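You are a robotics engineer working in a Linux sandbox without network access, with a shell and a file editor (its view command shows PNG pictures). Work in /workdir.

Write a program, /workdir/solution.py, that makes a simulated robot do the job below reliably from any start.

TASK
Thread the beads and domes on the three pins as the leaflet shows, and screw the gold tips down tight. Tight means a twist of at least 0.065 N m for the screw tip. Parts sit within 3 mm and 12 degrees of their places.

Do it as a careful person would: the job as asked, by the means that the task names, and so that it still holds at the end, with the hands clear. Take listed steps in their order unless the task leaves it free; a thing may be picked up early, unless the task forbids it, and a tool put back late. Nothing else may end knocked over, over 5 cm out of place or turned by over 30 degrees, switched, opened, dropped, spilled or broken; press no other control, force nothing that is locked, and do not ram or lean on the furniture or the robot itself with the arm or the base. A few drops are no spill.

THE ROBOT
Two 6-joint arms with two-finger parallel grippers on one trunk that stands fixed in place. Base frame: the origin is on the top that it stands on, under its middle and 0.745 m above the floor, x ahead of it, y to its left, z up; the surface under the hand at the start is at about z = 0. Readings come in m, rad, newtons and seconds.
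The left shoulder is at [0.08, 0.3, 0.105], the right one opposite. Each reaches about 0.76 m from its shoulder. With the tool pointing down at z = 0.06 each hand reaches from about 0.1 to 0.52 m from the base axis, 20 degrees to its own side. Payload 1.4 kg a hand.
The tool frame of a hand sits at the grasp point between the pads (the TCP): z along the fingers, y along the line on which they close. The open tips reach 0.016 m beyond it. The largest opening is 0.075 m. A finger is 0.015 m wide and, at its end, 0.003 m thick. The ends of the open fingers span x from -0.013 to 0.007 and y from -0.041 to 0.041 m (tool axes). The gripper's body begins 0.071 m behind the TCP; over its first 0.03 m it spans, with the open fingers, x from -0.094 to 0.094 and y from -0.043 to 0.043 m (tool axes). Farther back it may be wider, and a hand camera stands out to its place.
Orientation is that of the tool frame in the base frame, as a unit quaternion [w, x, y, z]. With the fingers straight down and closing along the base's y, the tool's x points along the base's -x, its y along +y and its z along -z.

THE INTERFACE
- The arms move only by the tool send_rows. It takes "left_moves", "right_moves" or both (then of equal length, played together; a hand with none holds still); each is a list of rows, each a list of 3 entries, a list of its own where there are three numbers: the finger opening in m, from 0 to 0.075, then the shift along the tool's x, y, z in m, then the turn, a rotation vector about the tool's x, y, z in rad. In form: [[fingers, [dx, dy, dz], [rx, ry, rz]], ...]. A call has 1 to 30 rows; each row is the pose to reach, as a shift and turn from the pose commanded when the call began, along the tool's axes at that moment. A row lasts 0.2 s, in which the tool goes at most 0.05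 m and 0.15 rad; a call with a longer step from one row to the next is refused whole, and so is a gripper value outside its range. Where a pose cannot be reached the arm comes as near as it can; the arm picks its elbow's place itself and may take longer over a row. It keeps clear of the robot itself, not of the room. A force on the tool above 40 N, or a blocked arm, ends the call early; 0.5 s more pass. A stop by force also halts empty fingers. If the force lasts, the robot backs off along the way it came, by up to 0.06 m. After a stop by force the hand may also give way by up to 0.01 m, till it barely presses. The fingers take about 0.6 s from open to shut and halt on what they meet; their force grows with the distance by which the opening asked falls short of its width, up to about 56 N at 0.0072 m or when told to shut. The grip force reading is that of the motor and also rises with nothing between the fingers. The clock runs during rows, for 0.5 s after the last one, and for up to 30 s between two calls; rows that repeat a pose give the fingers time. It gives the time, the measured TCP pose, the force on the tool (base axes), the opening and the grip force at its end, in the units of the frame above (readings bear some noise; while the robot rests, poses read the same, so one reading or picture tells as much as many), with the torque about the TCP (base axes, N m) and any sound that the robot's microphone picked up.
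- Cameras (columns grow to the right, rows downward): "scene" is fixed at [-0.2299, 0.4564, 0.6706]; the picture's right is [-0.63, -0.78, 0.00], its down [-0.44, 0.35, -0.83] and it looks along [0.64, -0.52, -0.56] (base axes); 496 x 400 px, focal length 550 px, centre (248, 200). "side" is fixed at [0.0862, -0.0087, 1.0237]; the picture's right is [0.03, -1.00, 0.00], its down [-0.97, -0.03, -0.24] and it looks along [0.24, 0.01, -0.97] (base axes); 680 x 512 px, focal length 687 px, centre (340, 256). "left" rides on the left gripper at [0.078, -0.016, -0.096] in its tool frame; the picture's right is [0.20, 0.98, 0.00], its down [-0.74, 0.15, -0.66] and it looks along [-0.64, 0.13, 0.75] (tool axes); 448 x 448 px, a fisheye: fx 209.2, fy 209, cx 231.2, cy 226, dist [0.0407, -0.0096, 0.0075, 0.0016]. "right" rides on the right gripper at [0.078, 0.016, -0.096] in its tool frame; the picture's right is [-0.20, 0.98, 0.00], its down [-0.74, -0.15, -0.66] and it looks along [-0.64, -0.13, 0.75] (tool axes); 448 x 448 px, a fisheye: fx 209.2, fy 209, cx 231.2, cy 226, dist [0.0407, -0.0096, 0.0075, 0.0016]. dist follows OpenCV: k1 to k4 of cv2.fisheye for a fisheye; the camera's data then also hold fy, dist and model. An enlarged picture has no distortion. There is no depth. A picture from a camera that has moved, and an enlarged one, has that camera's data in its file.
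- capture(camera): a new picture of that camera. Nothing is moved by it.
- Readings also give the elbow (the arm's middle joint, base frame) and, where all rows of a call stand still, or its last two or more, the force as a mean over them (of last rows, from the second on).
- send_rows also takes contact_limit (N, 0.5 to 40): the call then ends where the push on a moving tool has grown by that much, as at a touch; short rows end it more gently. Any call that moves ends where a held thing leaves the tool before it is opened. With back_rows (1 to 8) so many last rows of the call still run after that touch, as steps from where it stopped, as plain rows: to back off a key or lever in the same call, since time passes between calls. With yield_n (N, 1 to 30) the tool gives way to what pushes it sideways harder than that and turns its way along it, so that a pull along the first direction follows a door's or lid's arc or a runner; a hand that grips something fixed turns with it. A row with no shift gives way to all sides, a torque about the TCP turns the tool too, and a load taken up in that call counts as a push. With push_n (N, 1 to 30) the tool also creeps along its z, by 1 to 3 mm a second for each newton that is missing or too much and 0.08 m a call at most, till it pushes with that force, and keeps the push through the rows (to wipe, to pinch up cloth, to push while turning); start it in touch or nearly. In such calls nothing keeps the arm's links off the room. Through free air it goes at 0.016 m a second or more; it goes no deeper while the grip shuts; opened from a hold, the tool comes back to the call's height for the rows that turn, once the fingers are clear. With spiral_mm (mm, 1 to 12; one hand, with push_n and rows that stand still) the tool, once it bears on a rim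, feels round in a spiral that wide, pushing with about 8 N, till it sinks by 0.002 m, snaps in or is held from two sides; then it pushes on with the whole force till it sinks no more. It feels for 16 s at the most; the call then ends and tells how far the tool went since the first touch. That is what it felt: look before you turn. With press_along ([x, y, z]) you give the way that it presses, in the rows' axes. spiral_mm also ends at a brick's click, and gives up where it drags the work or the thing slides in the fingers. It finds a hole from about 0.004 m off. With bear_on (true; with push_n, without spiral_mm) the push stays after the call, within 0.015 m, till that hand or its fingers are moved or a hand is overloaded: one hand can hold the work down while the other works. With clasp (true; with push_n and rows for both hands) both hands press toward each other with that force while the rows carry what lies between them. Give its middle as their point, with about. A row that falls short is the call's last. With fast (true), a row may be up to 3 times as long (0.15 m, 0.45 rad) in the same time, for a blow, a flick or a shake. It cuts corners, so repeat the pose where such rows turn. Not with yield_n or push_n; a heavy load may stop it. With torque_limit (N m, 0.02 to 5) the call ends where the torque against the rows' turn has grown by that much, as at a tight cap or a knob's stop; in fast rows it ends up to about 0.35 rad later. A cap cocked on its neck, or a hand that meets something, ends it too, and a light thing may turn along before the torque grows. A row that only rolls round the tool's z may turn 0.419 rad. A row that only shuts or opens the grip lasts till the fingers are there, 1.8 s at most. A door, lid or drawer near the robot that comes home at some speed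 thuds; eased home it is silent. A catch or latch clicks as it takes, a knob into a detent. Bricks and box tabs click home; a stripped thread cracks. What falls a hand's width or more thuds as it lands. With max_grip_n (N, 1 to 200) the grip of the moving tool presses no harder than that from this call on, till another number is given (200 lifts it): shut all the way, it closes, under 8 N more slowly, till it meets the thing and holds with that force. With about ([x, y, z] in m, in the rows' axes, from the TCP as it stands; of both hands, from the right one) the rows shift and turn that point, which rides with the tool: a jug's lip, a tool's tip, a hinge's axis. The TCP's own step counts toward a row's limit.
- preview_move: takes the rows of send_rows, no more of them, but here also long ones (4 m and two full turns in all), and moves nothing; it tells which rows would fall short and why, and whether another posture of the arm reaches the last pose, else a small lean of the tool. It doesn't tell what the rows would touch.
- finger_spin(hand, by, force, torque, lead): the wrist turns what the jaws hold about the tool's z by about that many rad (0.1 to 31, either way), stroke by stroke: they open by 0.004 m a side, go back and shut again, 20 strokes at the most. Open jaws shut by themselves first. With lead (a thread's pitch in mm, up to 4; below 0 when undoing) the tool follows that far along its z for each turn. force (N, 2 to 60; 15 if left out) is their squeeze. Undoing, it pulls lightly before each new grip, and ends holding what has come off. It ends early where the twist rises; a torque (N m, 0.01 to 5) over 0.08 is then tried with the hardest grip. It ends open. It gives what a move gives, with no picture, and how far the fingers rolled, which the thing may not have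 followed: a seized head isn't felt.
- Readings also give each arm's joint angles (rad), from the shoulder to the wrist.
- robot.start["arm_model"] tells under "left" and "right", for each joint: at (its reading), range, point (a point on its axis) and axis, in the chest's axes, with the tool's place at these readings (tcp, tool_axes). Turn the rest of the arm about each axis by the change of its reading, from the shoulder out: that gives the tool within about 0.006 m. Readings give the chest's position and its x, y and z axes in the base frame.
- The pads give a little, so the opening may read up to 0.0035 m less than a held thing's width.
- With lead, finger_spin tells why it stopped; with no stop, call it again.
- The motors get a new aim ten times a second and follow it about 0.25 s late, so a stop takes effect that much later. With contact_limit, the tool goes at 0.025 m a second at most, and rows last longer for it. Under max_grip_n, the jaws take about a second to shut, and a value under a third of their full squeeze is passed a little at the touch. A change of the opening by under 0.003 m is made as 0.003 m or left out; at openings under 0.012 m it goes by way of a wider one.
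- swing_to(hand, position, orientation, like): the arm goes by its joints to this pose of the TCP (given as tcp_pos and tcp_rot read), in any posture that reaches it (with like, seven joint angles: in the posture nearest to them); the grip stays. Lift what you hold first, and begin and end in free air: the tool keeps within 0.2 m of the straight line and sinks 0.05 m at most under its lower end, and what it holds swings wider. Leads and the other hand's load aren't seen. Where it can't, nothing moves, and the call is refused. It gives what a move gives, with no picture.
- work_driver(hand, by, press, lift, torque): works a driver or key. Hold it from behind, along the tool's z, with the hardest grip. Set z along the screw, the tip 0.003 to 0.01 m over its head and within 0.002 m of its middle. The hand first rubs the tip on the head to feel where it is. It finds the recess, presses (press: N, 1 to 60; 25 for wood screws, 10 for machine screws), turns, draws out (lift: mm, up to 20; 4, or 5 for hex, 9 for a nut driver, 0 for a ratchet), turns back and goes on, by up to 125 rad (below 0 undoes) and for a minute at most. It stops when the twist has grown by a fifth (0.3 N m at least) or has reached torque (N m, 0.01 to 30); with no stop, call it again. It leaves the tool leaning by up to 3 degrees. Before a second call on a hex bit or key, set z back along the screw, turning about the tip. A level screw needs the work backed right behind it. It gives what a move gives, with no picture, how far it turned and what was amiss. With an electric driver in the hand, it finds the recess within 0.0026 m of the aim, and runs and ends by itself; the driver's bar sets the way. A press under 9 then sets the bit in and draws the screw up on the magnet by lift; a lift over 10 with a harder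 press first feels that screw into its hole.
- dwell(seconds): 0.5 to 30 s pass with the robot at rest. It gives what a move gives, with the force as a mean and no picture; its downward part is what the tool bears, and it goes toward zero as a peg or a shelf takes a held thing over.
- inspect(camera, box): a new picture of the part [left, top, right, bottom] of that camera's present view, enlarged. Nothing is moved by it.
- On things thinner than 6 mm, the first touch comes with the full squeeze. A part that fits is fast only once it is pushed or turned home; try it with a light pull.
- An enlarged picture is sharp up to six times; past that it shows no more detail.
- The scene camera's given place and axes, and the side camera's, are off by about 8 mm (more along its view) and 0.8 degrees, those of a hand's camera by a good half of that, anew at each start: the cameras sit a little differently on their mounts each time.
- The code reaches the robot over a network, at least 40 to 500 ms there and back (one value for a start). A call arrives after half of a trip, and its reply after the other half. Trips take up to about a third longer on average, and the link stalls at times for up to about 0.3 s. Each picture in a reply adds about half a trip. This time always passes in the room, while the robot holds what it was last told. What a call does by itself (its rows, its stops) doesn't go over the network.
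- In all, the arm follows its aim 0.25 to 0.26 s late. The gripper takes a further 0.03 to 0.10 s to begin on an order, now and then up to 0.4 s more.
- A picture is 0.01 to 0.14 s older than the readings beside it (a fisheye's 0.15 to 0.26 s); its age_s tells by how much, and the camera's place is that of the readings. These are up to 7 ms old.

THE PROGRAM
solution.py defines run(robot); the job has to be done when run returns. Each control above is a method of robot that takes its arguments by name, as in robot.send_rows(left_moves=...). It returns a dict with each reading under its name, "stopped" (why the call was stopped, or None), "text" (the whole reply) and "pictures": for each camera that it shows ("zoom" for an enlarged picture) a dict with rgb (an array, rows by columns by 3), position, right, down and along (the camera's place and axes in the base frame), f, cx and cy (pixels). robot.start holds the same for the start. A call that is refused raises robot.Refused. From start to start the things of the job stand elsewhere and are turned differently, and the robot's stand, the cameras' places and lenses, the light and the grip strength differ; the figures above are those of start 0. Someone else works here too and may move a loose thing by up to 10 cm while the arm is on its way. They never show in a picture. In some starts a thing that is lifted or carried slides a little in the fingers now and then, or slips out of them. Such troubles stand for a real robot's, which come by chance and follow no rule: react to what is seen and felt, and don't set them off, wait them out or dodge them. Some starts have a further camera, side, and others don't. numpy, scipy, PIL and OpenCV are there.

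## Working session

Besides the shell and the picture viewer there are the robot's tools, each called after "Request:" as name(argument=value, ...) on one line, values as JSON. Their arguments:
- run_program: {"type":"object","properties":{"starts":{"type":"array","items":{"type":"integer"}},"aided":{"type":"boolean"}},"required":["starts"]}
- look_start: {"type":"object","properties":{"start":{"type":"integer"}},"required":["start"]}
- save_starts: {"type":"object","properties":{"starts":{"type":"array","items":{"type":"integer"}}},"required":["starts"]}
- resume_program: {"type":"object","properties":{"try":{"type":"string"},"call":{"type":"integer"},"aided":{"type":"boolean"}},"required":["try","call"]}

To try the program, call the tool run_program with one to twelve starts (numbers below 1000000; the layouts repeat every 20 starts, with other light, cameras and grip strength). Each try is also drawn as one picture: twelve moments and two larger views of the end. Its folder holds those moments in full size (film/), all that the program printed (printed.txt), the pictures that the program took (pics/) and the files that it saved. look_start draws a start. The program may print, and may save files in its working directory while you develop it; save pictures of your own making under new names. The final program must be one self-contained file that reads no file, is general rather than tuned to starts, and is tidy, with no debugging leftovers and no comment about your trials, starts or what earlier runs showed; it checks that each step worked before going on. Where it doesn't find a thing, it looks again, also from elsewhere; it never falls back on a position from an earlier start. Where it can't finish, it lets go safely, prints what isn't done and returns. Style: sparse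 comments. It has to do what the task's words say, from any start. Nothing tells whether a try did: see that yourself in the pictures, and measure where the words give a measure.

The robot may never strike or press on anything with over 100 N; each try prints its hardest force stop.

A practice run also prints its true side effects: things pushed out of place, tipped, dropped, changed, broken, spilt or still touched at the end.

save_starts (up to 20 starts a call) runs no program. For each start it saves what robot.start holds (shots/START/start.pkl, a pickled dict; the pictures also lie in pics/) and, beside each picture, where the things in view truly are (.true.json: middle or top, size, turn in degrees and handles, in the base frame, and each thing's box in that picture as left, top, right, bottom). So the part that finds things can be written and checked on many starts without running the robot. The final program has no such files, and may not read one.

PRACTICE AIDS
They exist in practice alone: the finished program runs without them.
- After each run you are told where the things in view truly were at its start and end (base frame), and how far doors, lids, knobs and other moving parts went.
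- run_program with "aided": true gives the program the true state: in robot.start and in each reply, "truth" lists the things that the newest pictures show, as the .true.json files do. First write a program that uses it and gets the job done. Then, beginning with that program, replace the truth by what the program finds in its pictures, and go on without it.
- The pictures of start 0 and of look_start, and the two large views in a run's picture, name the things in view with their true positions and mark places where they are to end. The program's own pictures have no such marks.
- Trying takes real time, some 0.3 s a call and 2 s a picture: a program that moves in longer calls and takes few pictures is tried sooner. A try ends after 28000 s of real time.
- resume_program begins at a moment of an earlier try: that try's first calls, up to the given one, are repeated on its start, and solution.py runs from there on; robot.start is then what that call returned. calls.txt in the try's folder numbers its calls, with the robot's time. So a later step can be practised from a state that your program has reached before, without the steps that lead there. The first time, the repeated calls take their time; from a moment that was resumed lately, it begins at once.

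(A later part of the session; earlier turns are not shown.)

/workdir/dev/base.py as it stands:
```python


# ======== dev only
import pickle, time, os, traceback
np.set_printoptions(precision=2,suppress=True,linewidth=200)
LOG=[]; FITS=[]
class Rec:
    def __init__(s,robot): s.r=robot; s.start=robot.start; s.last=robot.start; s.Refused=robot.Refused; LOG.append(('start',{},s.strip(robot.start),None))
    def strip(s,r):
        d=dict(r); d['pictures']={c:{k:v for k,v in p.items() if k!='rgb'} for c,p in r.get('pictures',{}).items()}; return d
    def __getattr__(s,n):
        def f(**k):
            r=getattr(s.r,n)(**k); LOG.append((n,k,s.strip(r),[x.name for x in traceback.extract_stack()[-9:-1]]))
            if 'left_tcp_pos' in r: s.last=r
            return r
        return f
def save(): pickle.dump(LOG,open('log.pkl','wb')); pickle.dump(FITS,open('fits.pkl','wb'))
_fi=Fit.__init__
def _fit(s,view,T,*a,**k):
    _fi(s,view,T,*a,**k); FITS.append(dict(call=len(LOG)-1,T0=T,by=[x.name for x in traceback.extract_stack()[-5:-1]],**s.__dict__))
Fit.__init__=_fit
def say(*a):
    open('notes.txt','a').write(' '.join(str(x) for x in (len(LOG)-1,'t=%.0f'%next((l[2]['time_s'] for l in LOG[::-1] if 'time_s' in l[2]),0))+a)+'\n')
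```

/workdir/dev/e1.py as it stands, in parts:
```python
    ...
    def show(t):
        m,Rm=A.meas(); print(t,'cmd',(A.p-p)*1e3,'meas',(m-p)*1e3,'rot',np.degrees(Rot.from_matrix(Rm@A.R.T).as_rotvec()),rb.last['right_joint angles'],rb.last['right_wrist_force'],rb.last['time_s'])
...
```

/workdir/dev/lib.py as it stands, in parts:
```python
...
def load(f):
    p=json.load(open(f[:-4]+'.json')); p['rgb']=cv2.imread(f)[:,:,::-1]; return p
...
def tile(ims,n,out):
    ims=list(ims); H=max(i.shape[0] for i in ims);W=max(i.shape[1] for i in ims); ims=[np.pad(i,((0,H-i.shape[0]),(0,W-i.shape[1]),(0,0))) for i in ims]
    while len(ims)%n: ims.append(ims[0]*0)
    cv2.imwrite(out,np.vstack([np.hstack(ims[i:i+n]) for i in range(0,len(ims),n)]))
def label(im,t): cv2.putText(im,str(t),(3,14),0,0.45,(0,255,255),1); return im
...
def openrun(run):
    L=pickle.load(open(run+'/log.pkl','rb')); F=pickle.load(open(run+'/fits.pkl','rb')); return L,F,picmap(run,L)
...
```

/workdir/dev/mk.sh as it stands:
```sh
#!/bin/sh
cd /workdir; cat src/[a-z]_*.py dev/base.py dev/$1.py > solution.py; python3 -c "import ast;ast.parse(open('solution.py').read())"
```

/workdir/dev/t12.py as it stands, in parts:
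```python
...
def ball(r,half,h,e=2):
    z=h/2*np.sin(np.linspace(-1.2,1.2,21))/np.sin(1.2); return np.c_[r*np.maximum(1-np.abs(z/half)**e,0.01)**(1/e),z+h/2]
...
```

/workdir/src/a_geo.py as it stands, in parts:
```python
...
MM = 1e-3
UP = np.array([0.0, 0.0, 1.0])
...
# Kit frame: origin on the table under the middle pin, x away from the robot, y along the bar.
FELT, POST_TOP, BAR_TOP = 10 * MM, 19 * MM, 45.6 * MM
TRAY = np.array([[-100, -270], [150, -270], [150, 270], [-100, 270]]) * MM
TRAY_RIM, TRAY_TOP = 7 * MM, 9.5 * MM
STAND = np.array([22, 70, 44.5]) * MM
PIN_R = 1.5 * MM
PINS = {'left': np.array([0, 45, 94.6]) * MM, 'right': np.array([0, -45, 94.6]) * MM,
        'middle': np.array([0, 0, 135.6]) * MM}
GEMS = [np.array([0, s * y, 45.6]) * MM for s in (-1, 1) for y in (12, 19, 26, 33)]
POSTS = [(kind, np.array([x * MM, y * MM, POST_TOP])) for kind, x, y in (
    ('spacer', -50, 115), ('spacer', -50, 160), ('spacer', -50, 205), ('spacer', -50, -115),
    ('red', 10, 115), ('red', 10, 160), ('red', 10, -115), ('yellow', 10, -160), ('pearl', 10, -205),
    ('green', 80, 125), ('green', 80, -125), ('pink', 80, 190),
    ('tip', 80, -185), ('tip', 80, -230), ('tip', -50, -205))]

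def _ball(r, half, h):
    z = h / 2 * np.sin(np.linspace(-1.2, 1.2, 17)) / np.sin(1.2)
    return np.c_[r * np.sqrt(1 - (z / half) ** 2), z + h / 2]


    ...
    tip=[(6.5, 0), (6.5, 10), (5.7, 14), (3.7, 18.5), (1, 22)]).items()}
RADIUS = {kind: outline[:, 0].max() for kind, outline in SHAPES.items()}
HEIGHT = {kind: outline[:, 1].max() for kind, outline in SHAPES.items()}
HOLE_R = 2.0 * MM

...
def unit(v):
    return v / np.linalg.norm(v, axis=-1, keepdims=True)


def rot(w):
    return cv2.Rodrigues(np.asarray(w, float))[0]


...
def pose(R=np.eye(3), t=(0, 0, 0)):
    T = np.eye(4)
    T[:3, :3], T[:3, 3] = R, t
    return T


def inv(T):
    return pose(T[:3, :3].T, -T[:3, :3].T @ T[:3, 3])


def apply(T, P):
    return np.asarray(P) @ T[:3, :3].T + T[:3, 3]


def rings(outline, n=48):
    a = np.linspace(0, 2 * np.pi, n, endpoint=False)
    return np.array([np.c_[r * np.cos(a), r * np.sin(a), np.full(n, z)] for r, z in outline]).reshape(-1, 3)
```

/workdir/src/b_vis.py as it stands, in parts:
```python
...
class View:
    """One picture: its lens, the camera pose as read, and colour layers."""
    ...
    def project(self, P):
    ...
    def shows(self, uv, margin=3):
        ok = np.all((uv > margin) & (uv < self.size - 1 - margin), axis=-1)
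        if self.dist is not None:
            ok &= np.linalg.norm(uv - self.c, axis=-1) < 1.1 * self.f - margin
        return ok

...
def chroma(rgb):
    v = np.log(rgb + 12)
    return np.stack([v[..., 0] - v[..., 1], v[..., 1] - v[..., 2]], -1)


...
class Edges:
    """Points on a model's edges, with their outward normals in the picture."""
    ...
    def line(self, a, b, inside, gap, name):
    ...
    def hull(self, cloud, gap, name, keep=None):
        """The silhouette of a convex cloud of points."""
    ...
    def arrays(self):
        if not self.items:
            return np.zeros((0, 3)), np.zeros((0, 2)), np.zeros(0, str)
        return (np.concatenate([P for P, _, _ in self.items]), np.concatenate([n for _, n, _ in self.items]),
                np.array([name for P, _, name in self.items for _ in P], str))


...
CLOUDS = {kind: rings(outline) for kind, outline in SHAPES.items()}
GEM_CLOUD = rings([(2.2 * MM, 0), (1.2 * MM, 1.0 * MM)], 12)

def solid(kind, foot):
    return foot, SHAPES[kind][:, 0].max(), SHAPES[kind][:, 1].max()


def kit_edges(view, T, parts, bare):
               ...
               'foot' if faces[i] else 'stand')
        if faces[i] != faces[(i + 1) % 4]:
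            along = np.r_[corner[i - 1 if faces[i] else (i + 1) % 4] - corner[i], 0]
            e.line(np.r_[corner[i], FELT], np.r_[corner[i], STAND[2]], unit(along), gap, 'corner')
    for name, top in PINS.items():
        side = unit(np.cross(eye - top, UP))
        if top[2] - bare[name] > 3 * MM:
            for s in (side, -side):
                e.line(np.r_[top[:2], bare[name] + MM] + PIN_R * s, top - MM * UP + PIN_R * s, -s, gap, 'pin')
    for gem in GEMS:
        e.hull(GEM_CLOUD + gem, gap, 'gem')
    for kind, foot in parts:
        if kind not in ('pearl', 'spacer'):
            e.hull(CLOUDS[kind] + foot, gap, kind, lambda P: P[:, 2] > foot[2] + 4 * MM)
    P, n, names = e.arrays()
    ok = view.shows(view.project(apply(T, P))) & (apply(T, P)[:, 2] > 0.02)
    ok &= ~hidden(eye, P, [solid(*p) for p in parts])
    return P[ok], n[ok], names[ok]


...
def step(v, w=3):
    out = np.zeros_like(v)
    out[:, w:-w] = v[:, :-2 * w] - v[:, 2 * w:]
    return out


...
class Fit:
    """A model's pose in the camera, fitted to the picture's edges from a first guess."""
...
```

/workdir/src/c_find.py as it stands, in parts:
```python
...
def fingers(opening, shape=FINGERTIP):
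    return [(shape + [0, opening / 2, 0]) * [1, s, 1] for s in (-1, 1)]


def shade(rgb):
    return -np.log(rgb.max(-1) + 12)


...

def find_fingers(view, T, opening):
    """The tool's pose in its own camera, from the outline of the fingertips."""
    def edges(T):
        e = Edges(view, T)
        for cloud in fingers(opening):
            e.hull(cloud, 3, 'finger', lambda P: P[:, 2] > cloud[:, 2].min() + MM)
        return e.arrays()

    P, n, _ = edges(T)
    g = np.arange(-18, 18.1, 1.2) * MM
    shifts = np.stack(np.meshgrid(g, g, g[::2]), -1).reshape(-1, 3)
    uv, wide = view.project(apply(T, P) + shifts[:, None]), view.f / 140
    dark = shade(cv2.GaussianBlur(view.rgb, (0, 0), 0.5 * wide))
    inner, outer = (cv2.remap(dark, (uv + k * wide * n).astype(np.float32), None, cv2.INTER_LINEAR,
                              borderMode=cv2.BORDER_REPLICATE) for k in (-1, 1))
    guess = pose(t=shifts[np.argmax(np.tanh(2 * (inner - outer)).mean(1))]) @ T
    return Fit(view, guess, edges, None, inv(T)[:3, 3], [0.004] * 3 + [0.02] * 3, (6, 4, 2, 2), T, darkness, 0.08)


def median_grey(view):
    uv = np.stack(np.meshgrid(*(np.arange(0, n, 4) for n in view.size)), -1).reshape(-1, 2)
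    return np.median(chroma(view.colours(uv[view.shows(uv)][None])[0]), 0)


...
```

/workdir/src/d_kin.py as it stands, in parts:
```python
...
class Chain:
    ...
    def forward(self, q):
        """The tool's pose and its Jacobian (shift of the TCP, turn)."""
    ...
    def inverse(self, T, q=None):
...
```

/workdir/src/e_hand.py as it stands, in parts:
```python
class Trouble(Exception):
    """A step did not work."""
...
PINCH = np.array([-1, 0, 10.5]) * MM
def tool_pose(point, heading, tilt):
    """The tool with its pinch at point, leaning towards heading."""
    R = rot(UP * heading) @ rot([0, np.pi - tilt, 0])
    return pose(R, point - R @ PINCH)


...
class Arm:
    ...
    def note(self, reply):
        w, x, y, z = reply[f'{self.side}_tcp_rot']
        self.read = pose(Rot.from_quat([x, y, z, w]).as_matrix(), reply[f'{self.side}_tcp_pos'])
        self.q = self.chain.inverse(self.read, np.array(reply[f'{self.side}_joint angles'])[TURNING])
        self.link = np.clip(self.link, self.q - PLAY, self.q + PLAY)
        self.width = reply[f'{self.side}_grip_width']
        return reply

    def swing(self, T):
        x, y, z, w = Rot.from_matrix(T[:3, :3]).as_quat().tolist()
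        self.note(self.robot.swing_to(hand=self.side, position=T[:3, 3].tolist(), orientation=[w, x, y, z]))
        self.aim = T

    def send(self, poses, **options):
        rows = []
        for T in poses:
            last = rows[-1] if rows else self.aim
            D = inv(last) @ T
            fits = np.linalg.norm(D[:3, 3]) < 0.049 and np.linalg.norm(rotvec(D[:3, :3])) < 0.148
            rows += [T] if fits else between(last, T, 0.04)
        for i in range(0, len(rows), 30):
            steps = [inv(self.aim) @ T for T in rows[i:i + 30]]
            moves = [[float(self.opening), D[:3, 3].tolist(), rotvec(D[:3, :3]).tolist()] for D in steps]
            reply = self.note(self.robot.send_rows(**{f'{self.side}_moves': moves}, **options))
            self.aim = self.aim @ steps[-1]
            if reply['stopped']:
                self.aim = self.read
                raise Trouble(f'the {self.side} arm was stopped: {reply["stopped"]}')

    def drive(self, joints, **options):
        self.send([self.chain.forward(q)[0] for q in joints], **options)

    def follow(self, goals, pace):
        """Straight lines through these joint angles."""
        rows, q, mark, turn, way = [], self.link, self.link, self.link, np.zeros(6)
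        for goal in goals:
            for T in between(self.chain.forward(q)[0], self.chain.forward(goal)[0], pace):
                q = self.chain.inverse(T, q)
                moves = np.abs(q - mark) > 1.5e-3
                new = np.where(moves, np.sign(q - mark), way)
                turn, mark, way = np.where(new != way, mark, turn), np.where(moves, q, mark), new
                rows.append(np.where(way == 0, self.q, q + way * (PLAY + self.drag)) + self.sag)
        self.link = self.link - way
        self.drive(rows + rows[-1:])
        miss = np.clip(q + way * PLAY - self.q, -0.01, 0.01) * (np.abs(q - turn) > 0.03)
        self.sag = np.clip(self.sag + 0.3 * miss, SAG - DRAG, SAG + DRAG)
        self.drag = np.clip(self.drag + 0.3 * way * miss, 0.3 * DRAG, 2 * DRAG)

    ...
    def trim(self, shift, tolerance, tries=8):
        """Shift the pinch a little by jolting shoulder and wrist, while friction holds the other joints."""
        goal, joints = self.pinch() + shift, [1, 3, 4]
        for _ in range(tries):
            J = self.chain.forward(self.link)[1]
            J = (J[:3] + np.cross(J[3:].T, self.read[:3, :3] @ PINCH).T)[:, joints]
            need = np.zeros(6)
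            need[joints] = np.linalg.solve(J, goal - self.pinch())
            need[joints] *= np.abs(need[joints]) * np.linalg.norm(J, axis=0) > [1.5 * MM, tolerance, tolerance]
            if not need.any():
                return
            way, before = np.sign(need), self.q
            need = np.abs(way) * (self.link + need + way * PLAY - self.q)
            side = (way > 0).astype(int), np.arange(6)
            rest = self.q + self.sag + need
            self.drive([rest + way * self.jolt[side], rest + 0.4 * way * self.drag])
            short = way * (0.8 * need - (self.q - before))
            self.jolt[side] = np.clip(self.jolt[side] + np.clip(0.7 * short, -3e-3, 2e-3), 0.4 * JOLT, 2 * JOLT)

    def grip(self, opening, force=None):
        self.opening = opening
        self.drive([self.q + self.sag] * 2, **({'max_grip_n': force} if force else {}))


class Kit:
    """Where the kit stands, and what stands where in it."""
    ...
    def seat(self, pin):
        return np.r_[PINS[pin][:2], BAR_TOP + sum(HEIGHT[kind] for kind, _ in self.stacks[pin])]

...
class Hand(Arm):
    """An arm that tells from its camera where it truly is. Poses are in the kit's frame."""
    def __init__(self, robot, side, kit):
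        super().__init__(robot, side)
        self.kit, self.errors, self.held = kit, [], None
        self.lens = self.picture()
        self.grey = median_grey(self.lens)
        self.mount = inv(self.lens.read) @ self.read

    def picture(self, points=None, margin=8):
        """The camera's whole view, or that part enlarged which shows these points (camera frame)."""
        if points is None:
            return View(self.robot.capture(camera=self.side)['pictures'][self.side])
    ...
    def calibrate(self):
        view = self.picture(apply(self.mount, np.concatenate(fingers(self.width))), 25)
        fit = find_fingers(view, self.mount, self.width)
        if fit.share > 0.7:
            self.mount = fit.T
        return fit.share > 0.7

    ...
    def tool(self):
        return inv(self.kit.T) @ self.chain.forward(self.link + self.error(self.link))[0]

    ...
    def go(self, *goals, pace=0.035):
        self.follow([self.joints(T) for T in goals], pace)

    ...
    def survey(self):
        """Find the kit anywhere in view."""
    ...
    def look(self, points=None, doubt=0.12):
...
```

View /workdir/viz/a.png

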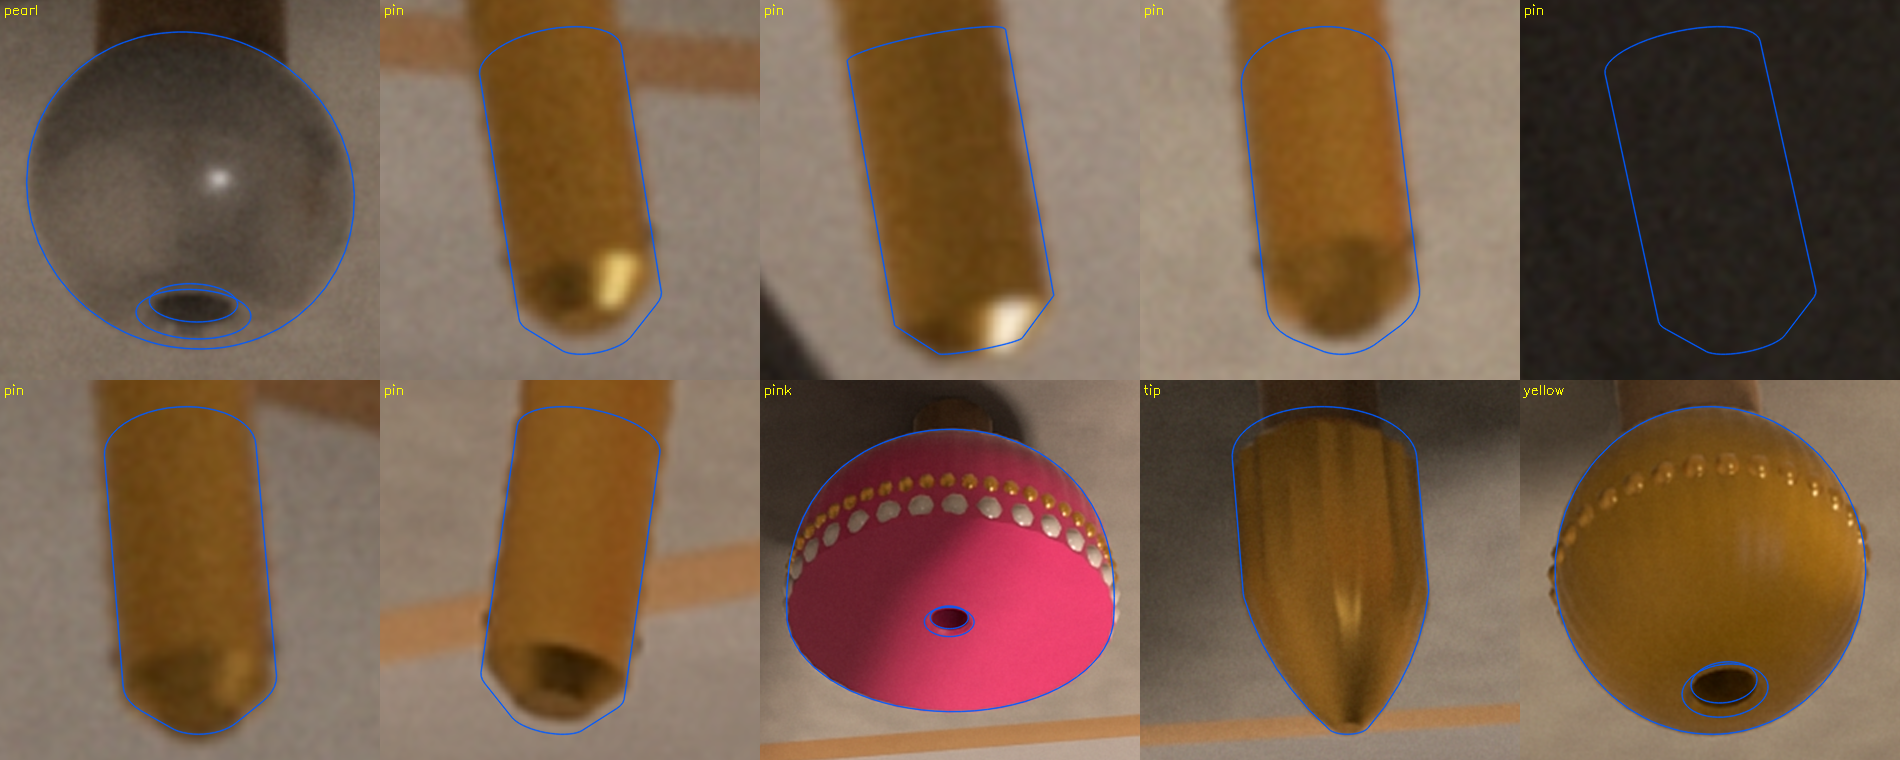

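```bash
cd /workdir; python3 - <<'E'
def sub(f,*pairs):
    s=open(f).read()
    for a,b in pairs:
        assert a in s,a
        s=s.replace(a,b)
    open(f,'w').write(s)
s=open('src/a_geo.py').read()
a=s.index('def _ball'); b=s.index('RADIUS =')
s=s[:a]+'''def ball(r, h):
    a = np.arcsin(h / 2 / r) * np.linspace(-1, 1, 19)
    return np.c_[r * np.cos(a), r * np.sin(a) + h / 2]


def bowl(r, half, middle, h):
    a = np.linspace(np.arcsin(middle / half), 0, 11)
    return np.r_[np.c_[r * np.cos(a), middle - half * np.sin(a)], [[r, h]]]


# Outlines as (radius, height over the part's foot), and the heights between which stones stand out of them.
SHAPES = {k: np.array(v, float) * MM for k, v in dict(
    spacer=[(2.7, 0), (6.55, 1), (6.55, 7), (2.7, 8)], red=ball(9.5, 17.4), yellow=ball(9.5, 17.4),
    pearl=ball(7.5, 13.4), green=bowl(13, 11.1, 10, 16), pink=bowl(17, 14.35, 12.6, 19),
    tip=[(6.55, 0), (6.72, 1), (6.72, 11), (5.75, 14.6), (4.04, 18.2), (1.4, 21.9)]).items()}
STONES = {k: np.array(v) * MM for k, v in dict(spacer=(2, 6), red=(7.2, 10.2), yellow=(7.2, 10.2), pearl=(0, 0),
                                               green=(9.5, 15.7), pink=(12, 18.7), tip=(0, 0)).items()}
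'''+s[b:]
open('src/a_geo.py','w').write(s)
sub('src/a_geo.py',("19 * MM, 45.6 * MM","19 * MM, 46 * MM"),
 ("[[-100, -270], [150, -270], [150, 270], [-100, 270]]","[[-99.75, -269.75], [149.75, -269.75], [149.75, 269.75], [-99.75, 269.75]]"),
 ("7 * MM, 9.5 * MM","6.75 * MM, 9.4 * MM"),("[22, 70, 44.5]","[21.9, 69.9, 45]"),("94.6","94.4"),("135.6","136"),("s * y, 45.6","s * y, 46"),
 ("HOLE_R = 2.0 * MM","HOLE_R, HOLE_BEVEL = 2.0 * MM, 0.6 * MM"))
sub('src/b_vis.py',('''    return foot, SHAPES[kind][:, 0].max(), SHAPES[kind][:, 1].max()
''','''    return foot, RADIUS[kind], HEIGHT[kind]


def smooth(kind, z):
    return (z <= STONES[kind][0]) | (z >= STONES[kind][1])
'''),("lambda P: P[:, 2] > foot[2] + 4 * MM)","lambda P: (P[:, 2] > foot[2] + 3 * MM) & smooth(kind, P[:, 2] - foot[2]))"),
("if kind not in ('pearl', 'spacer'):","if kind != 'pearl':"),
("top - MM * UP + PIN_R * s, -s, gap, 'pin')\n","top - MM * UP + PIN_R * s, -s, gap, 'pin')\n            e.hull(PIN_END + top, 2, 'pin', lambda P: P[:, 2] > top[2] - 0.9 * MM)\n"),
("GEM_CLOUD =","PIN_END = rings([(PIN_R, -3 * MM), (PIN_R, -MM), (0.8 * MM, 0)], 16)\nGEM_CLOUD ="))
s=open('src/c_find.py').read()
a=s.index('def find_fingers'); b=s.index('def median_grey')
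s=s[:a]+'''def tint(rgb):
    return np.concatenate([chroma(rgb), 0.5 * shade(rgb)[..., None]], -1)


def any_change(rgb, grey, names):
    score = np.linalg.norm(step(tint(rgb)), axis=-1)
    score[names == 'hole'] = 0.5 * step(shade(rgb[names == 'hole']))
    return score


def changes(view, T, edges, shifts, layer, wide):
    """For each shift of a model in the camera's axes, how much a layer of the picture changes across its edges."""
    P, n, _ = edges(T)
    uv, v = view.project(apply(T, P) + shifts[:, None]), layer(cv2.GaussianBlur(view.rgb, (0, 0), 0.5 * wide))
    inner, outer = (cv2.remap(v, (uv + k * wide * n).astype(np.float32), None, cv2.INTER_LINEAR,
                              borderMode=cv2.BORDER_REPLICATE) for k in (-1, 1))
    return inner - outer


def find_fingers(view, T, opening):
    """The tool's pose in its own camera, from the outline of the fingertips."""
    def edges(T):
        e = Edges(view, T)
        for cloud in fingers(opening):
            e.hull(cloud, 3, 'finger', lambda P: P[:, 2] > cloud[:, 2].min() + MM)
        return e.arrays()

    g = np.arange(-18, 18.1, 1.2) * MM
    shifts = np.stack(np.meshgrid(g, g, g[::2]), -1).reshape(-1, 3)
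    best = shifts[np.tanh(2 * changes(view, T, edges, shifts, shade, view.f / 140)).mean(1).argmax()]
    return Fit(view, pose(t=best) @ T, edges, None, inv(T)[:3, 3], [0.004] * 3 + [0.02] * 3, (6, 4, 2, 2), T,
               darkness, 0.08)


def find_held(view, mount, opening, kind, held, reach):
    """A held part's pose in the camera, up to reach from its last pose in the tool."""
    h = HEIGHT[kind]
    bore, lip = rings([(HOLE_R, h - HOLE_BEVEL)]), rings([(HOLE_R + HOLE_BEVEL, h)])

    def edges(T):
        e, eye = Edges(view, T), inv(T)[:3, 3]

        def through(ring):
            return lambda P: np.linalg.norm((P + (eye - P) * (ring[0, 2] - P[:, 2:]) / (eye[2] - P[:, 2:]))[:, :2], axis=1) < ring[0, 0]

        e.hull(CLOUDS[kind], 3, kind, lambda P: smooth(kind, P[:, 2]))
        if kind not in ('tip', 'spacer'):
            e.hull(bore, 2, 'hole', through(lip))
            e.hull(lip, 2, 'hole', through(bore))
        P, n, names = e.arrays()
        sight = apply(inv(mount) @ T, P + np.arange(0, 24 * MM, 2 * MM)[:, None, None] * unit(eye - P))
        x, y, z = sight.transpose(2, 0, 1)
        ok = ~np.any((np.abs(y) > opening / 2 - 0.7 * MM) & (x < 6.5 * MM) & (z < 17.5 * MM), 0)
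        ok &= view.shows(view.project(apply(T, P)))
        return P[ok], n[ok], names[ok]

    T = mount @ held
    g = np.arange(-reach, reach + 0.1 * MM, 0.25 * MM)
    sight, across = unit(T[:3, 3]), mount[:3, 1]
    shifts = (g[:, None, None] * unit(np.cross(sight, across)) + np.arange(-4, 5)[:, None] * 0.25 * MM * across).reshape(-1, 3)
    change = np.linalg.norm(changes(view, T, edges, shifts, tint, max(1.2, view.f / 500)), axis=-1)
    best = shifts[np.tanh(5 * change).mean(1).argmax()]
    give = 0.3 * MM + np.linalg.norm(best)
    return Fit(view, pose(t=best) @ T, edges, None, UP * h / 2, [0.02, 0.05, 1e-4] + [give] * 3, (4, 3, 2), T,
               any_change, 0.03)


'''+s[b:]
open('src/c_find.py','w').write(s)
sub('src/e_hand.py',("self.drive(rows + rows[-1:])","self.drive(rows + rows[-1:] * 4)"),
("self.drive([rest + way * self.jolt[side], rest + 0.4 * way * self.drag])","self.drive([rest + way * self.jolt[side]] + [rest + 0.4 * way * self.drag] * 2)"),
('''        self.lens = self.picture()
        self.grey = median_grey(self.lens)
        self.mount = inv(self.lens.read) @ self.read

    def picture(self, points=None, margin=8):
        """The camera's whole view, or that part enlarged which shows these points (camera frame)."""
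''','''        self.lens = self.snap(None, 0)
        self.grey = median_grey(self.lens)
        self.mount = self.drawn_mount = inv(self.lens.read) @ self.read

    def picture(self, points=None, margin=8):
        """With the arm at rest: the whole view, or that part enlarged which shows these points (camera frame)."""
        for _ in range(4):
            view = self.snap(points, margin)
            if np.linalg.norm((view.read @ self.drawn_mount - self.read)[:3, 3]) < 0.3 * MM:
                break
            self.note(self.robot.dwell(seconds=0.5))
        return view

    def snap(self, points, margin):
'''))
E
cat >> src/e_hand.py <<'E'

    def part(self):
        return self.tool() @ self.held[1]

    def check_held(self, view=None, reach=6 * MM):
        """See how the part lies between the fingers."""
        kind, held = self.held
        if self.width < RADIUS[kind]:
            raise Trouble(f'the {kind} has slipped out of the {self.side} hand')
        view = view or self.picture(apply(self.mount @ held, CLOUDS[kind]), 14)
        fit = find_held(view, self.mount, self.width, kind, held, reach)
        if fit.share < 0.45:
            raise Trouble(f'the {kind} is not seen in the {self.side} hand')
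        self.held = kind, inv(self.mount) @ fit.T

    def holding(self, foot, heading):
        """The tool's pose that has the held part upright on foot."""
        axis = self.held[1][:3, 2]
        side = unit(np.cross(axis, [-1, 0, 0]))
        R = rot(UP * heading) @ np.array([np.cross(side, axis), side, axis])
        return pose(R, foot - R @ self.held[1][:3, 3])

    def bearing(self, point):
        d = point - apply(inv(self.kit.T), self.chain.points[0])
        return np.arctan2(d[1], d[0])

    def shift(self, by, tolerance):
        self.trim(self.read[:3, :3] @ self.tool()[:3, :3].T @ by, tolerance)

    def sink(self, depth):
        """Go down from the shoulder alone: at the height of the pins that is a straight line."""
        turn = -depth / self.chain.forward(self.q)[1][2, 1]
        n = int(np.ceil(abs(depth) / (3 * MM)))
        lead = np.sign(turn) * self.drag[1]
        self.drive([self.q + self.sag + np.eye(6)[1] * (lead + turn * min(k / n, 1)) for k in range(1, n + 3)])
E
cat > dev/e8.py <<'E'
GRIP_AT={k:v*MM for k,v in dict(spacer=4.5,red=8.7,yellow=8.7,pearl=6.7,green=12.5,pink=15.5,tip=8).items()}
def fq(): return '%.2f/%d'%(FITS[-1]['share'],FITS[-1]['count'])
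def heldinfo(h):
    k,T=h.held; return (apply(T,UP*GRIP_AT[k])-PINCH)*1e3,np.degrees(np.arcsin(T[:2,2])),'w %.1f'%(h.width*1e3),fq()
def pick(h,part,tilt):
    kind,foot=part; az=h.bearing(foot); p=foot+UP*GRIP_AT[kind]; h.opening=2*RADIUS[kind]+0.02
    now=apply(h.tool(),PINCH)
    h.go(tool_pose(np.r_[p[:2],max(now[2],0.12)],az,tilt),tool_pose(p+UP*0.04,az,tilt)); h.look()
    h.go(tool_pose(p+UP*0.001,az,tilt),pace=0.01)
    for k in range(4):
        h.look(doubt=0.05); e=p-apply(h.tool(),PINCH); say(kind,'at grasp',rot(-UP*az)@e*1e3,fq())
        if np.abs(e).max()<1.5*MM: break
        h.shift(e,0.5*MM)
    h.grip(0,20); say('closed',h.width*1e3,h.robot.last[h.side+'_finger_force'],h.robot.last[h.side+'_wrist_force'])
    h.look(doubt=0.03); h.kit.waiting=[q for q in h.kit.waiting if q is not part]
    h.held=kind,inv(h.tool())@pose(rot(UP*az),foot); say('ref',*heldinfo(h))
    h.check_held(reach=2*MM); say('onpost',*heldinfo(h))
    T=h.tool(); h.go(pose(t=UP*0.03)@T,pace=0.005)
    h.check_held(); say('lifted',*heldinfo(h))
def aim(h,pin,az):
    top=PINS[pin]; kind=h.held[0]; now=h.part()[:3,3]
    h.go(h.holding(np.r_[now[:2],top[2]+0.025],h.bearing(now)),h.holding(top+UP*0.02,az)); h.look(); say('hover',rot(-UP*az)@(h.part()[:3,3]-top)*1e3,fq())
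    h.go(h.holding(top+UP*0.005,az),pace=0.005)
    for k in range(5):
        e=near(h,pin,az,'near')
        if np.hypot(*e[:2])<0.5*MM and e[2]<7*MM: break
        h.shift(np.r_[-e[:2],np.clip(e[2],2*MM,5*MM)-e[2]],0.25*MM)
    return e
def near(h,pin,az,txt):
    top=PINS[pin]; kind=h.held[0]; e0=h.part()[:3,3]-top
    v=h.look(np.r_[apply(h.part(),CLOUDS[kind]),[[0,top[1],0.02]]],0.03); q=fq(); h.check_held(v)
    e=h.part()[:3,3]-top; say(txt,'pred',rot(-UP*az)@e0*1e3,'seen',rot(-UP*az)@e*1e3,'lean',np.degrees(h.part()[:2,2]),q,'held',*heldinfo(h)); return e
def setup(rb,sides=('left','right')):
    kit=Kit(); H={s:Hand(rb,s,kit) for s in('left','right')}
    for s,sg in(('left',1),('right',-1)):
        h=H[s]; h.swing(tool_pose(np.array([0.30,0.3*sg,0.22]),-0.2*sg,0.35))
        if s not in sides: continue
        h.opening=0.035
        h.follow([h.chain.inverse(tool_pose(np.array([0.25,0.2*sg,0.22]),-0.5*sg,0.3),h.q)],0.035)
        say(s,h.calibrate(),h.survey())
    return kit,H
def run(robot):
    rb=Rec(robot)
    try:
        kit,H=setup(rb,('right',)); h=H['right']; pin='right'; top=PINS[pin]; az=h.bearing(top)
        for i in (3,6,10,12):
            kind=POSTS[i][0]; pick(h,POSTS[i],0.4 if kind!='tip' else 0.2); e=aim(h,pin,az)
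            h.sink(e[2]+(8 if kind!='tip' else 4)*MM); say('F',rb.last['right_wrist_force']); near(h,pin,az,'sunk')
            pickle.dump({k:v for k,v in h.__dict__.items() if k not in('robot','kit','chain','lens')}|dict(K=kit.T),open(f'state{len(LOG)-1}.pkl','wb'))
            h.grip(2*RADIUS[kind]+0.012); h.held=None; kit.stacks[pin].append((kind,kit.seat(pin)))
            h.go(pose(t=UP*0.035)@h.tool(),pace=0.015); h.picture(apply(h.mount@inv(h.tool()),np.array([top+UP*0.02,top-UP*0.05])))
    except Exception: say(traceback.format_exc())
    save()
E
dev/mk.sh e8 && echo ok
```

```text
ok
```

Request:
run_program(starts=[0], aided=true)

```text
start 0: the program ran to its end; ended at 298 s after 355 calls; force stops 0; side effects: none; picture: runs/012_start0/film.png
truly, at the start (base frame, m): spacer bead middle [0.298, 0.088, 0.023], turned -86.0 degrees; silk bead middle [0.357, 0.092, 0.028], turned -86.0 degrees; small dome middle [0.427, 0.107, 0.027], turned -86.0 degrees; spacer bead middle [0.294, 0.133, 0.023], turned -86.0 degrees; silk bead middle [0.354, 0.137, 0.028], turned -86.0 degrees; small dome middle [0.444, -0.142, 0.027], turned -86.0 degrees; spacer bead middle [0.291, 0.178, 0.023], turned -86.0 degrees; silk bead middle [0.377, -0.182, 0.028], turned -86.0 degrees; pearl bead middle [0.38, -0.227, 0.026], turned -86.0 degrees; silk bead middle [0.374, -0.137, 0.028], turned -86.0 degrees; spacer bead middle [0.314, -0.142, 0.023], turned -86.0 degrees; large dome middle [0.422, 0.172, 0.028], turned -86.0 degrees; screw tip middle [0.449, -0.202, 0.03], turned -86.0 degrees; screw tip middle [0.452, -0.247, 0.03], turned -86.0 degrees; screw tip middle [0.32, -0.231, 0.03], turned -86.0 degrees; orange t-shirt middle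 [0.347, 0.417, 0.032], its own corners (two of the hem, then the upper outer ends) [[0.269, 0.407, 0.001], [0.34, 0.42, 0.001], [0.403, 0.322, 0.001], [0.287, 0.489, 0.001]], the middle of its top edge [0.433, 0.4, 0.005], 20% lying open
truly, at the end (base frame, m): spacer bead middle [0.298, 0.088, 0.023], turned -86.0 degrees; silk bead middle [0.358, 0.092, 0.028], turned -86.0 degrees; small dome middle [0.427, 0.107, 0.027], turned -86.0 degrees; spacer bead middle [0.294, 0.133, 0.023], turned -86.0 degrees; silk bead middle [0.354, 0.137, 0.028], turned -86.0 degrees; small dome middle [0.359, -0.068, 0.079], turned -71.0 degrees; spacer bead middle [0.291, 0.178, 0.023], turned -86.0 degrees; silk bead middle [0.377, -0.182, 0.028], turned -86.0 degrees; pearl bead middle [0.38, -0.227, 0.026], turned -86.0 degrees; silk bead middle [0.359, -0.068, 0.063], turned -80.0 degrees; spacer bead middle [0.359, -0.068, 0.05], turned -79.0 degrees; large dome middle [0.422, 0.172, 0.028], turned -86.0 degrees; screw tip middle [0.449, -0.202, 0.03], turned -86.0 degrees; screw tip middle [0.452, -0.247, 0.03], turned -86.0 degrees; screw tip middle [0.32, -0.231, 0.03], turned -86.0 degrees; bead board middle [0.381, -0.021, 0.023], turned -86.0 degrees
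```

```bash
cd /workdir; cat runs/012_start0/notes.txt
```

```text
21 t=16 right True True
39 t=33 spacer at grasp [-2.59  3.59 -2.26] 0.83/350
50 t=42 spacer at grasp [-0.08  0.07  1.34] 0.78/329
51 t=43 closed 20.0 0.1 [2.0, 1.7, 0.0]
59 t=48 ref [-0.45  0.13 -1.28] [-22.     1.04] w 12.1 0.83/369
67 t=54 onpost [-0.56 -0.06 -1.53] [-21.62   1.17] w 12.1 1.00/68
76 t=62 lifted [-0.54 -0.08 -1.57] [-21.69   1.18] w 12.1 0.94/64
85 t=70 hover [-2.83 -2.18 24.48] 0.93/542
94 t=78 near pred [-1.04 -0.79  6.13] seen [-0.52 -1.57  6.15] lean [-0.47  0.19] 0.88/323 held [-0.57 -0.07 -1.61] [-21.42   1.45] w 12.1 0.98/42
104 t=86 near pred [ 0.1  -0.22  6.25] seen [-0.14 -0.25  6.36] lean [-0.47  0.04] 0.89/334 held [-0.51 -0.12 -1.57] [-21.51   1.73] w 12.1 0.98/41
105 t=88 F [-1.9, -1.2, 0.9]
113 t=93 sunk pred [-0.59 -0.24 -5.82] seen [-0.51 -0.14 -5.4 ] lean [1.53 0.72] 0.87/263 held [-0.5  -0.08 -1.55] [-21.66   1.2 ] w 12.1 1.00/49
141 t=117 red at grasp [-0.46  0.91 -0.32] 0.88/473
142 t=118 closed 27.3 0.0 [-1.6, -0.2, -2.0]
150 t=124 ref [0.57 0.24 0.13] [-22.73   0.06] w 17.6 0.88/478
158 t=129 onpost [ 1.01 -0.08 -0.33] [-22.96   0.27] w 17.6 0.91/154
167 t=137 lifted [ 0.9  -0.07 -0.28] [-22.8    0.22] w 17.6 0.94/160
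176 t=145 hover [ 3.23  3.35 19.75] 0.94/528
185 t=153 near pred [0.68 0.09 6.  ] seen [ 1.24 -1.23  6.16] lean [-0.15 -0.09] 0.86/334 held [ 0.82 -0.05 -0.2 ] [-23.1    0.25] w 17.6 0.98/92
198 t=164 near pred [-0.26 -0.1   5.99] seen [-0.24  0.62  5.46] lean [ 0.57 -0.31] 0.87/345 held [ 0.79 -0.07 -0.1 ] [-23.2    0.26] w 17.6 0.99/95
211 t=176 near pred [0.19 0.02 5.94] seen [0.25 0.01 5.45] lean [ 0.49 -0.23] 0.86/343 held [ 0.75 -0.08 -0.06] [-23.27   0.19] w 17.6 1.00/96
212 t=178 F [-4.1, -2.9, -1.1]
220 t=184 sunk pred [-0.41  0.1  -8.52] seen [-0.3   0.   -7.58] lean [2.32 0.9 ] 0.85/259 held [ 0.76 -0.11  0.01] [-23.33   0.16] w 17.6 1.00/110
248 t=208 green at grasp [-2.51 -0.26 -7.34] 0.94/265
259 t=217 green at grasp [-0.8  -0.23  0.2 ] 0.90/250
260 t=218 closed 33.7 0.0 [-1.5, -0.3, -1.8]
268 t=223 ref [ 0.66 -0.2  -0.53] [-22.19   0.09] w 24.9 0.91/244
276 t=229 onpost [ 1.02  0.02 -1.25] [-22.83   0.45] w 24.9 0.85/187
285 t=237 lifted [ 1.33  0.03 -1.62] [-22.92   0.4 ] w 24.9 0.94/207
294 t=245 hover [ 0.36 -2.46 22.57] 0.93/489
303 t=253 near pred [-0.57 -0.28  3.84] seen [-0.64 -0.44  4.42] lean [0.32 0.08] 0.82/278 held [ 1.31  0.01 -1.54] [-23.17   0.27] w 24.9 1.00/126
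313 t=260 near pred [-0.1  -0.18  5.01] seen [-0.   -0.31  4.48] lean [ 0.19 -0.1 ] 0.82/281 held [ 1.27  0.05 -1.58] [-23.06   0.22] w 24.9 1.00/123
314 t=263 F [-3.3, -2.9, 1.4]
322 t=268 sunk pred [-0.22 -0.26 -1.44] seen [-0.25 -0.21 -0.57] lean [0.7 0.8] 0.84/264 held [ 1.31  0.01 -1.57] [-23.08   0.57] w 24.9 0.98/129
350 t=293 tip at grasp [ 7.15 -2.68  5.1 ] 0.95/192
354 t=298 Traceback (most recent call last):
  File "solution.py", line 843, in run
    kind=POSTS[i][0]; pick(h,POSTS[i],0.4 if kind!='tip' else 0.2); e=aim(h,pin,az)
                      ~~~~^^^^^^^^^^^^^^^^^^^^^^^^^^^^^^^^^^^^^^^^
  File "solution.py", line 809, in pick
    h.shift(e,0.5*MM)
    ~~~~~~~^^^^^^^^^^
  File "solution.py", line 766, in shift
    self.trim(self.read[:3, :3] @ self.tool()[:3, :3].T @ by, tolerance)
    ~~~~~~~~~^^^^^^^^^^^^^^^^^^^^^^^^^^^^^^^^^^^^^^^^^^^^^^^^^^^^^^^^^^^
  File "solution.py", line 618, in trim
    self.drive([rest + way * self.jolt[side]] + [rest + 0.4 * way * self.drag] * 2)
    ~~~~~~~~~~^^^^^^^^^^^^^^^^^^^^^^^^^^^^^^^^^^^^^^^^^^^^^^^^^^^^^^^^^^^^^^^^^^^^^
  File "solution.py", line 582, in drive
    self.send([self.chain.forward(q)[0] for q in joints], **options)
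    ~~~~~~~~~^^^^^^^^^^^^^^^^^^^^^^^^^^^^^^^^^^^^^^^^^^^^^^^^^^^^^^^
  File "solution.py", line 575, in send
    reply = self.note(self.robot.send_rows(**{f'{self.side}_moves': moves}, **options))
                      ~~~~~~~~~~~~~~~~~~~~^^^^^^^^^^^^^^^^^^^^^^^^^^^^^^^^^^^^^^^^^^^^
  File "solution.py", line 786, in f
    r=getattr(s.r,n)(**k); LOG.append((n,k,s.strip(r),[x.name for x in traceback.extract_stack()[-9:-1]]))
           ~~~~~~~~~~~~^^
Refused: row 1 steps farther than a row can; nothing moved
```

```bash
cd /workdir; cat > dev/sub.py <<'E'
def sub(f,*pairs):
    s=open(f).read()
    for a,b in pairs:
        assert a in s,a
        s=s.replace(a,b)
    open(f,'w').write(s)
E
python3 - <<'E'
exec(open('dev/sub.py').read())
sub('src/e_hand.py',("self.aim = self.aim @ steps[-1]","self.aim = rows[i:i + 30][-1]"),
("self.lens = self.snap(None, 0)","self.lens = View(robot.start['pictures'][side])"),
('''        self.opening = opening
        self.drive([self.q + self.sag] * 2, **({'max_grip_n': force} if force else {}))
''','''        self.drive([self.q + self.sag])
        self.opening = opening
        self.send([self.aim], **({'max_grip_n': force} if force else {}))
'''))
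E
dev/mk.sh e8 && echo ok
cat > dev/show.py <<'E'
exec(open('/workdir/dev/lib.py').read())
# show.py run ncols width calls... : pictures at or just before these calls with their fits
run=sys.argv[1]; L,F,PM=openrun(run); n,w=int(sys.argv[2]),int(sys.argv[3]); ims=[]
for a in sys.argv[4:]:
    raw=a.endswith('r'); c=max(i for i in PM if i<=int(a.rstrip('r'))); v=View(load(PM[c])); k=w/v.size[0]
    im=cv2.resize(v.rgb[:,:,::-1].astype(np.uint8),None,fx=k,fy=k,interpolation=cv2.INTER_CUBIC)
    for f in F:
        if f['call']==c and 'P' in f and not raw:
            for u,h in zip(v.project(apply(f['T'],f['P'])),f['hit']): cv2.circle(im,tuple(int(x) for x in ((u+0.5)*k-0.5)*16),int(10*k),(0,255,0) if h else (255,0,255),-1,cv2.LINE_AA,4)
    ims.append(label(im,c))
tile(ims,n,'/workdir/viz/a.png')
E
rm viz/a.png; python3 dev/show.py runs/012_start0 4 448 50 59 67 104 113 123 158 211 220 276 313 331
```

```text
ok
```

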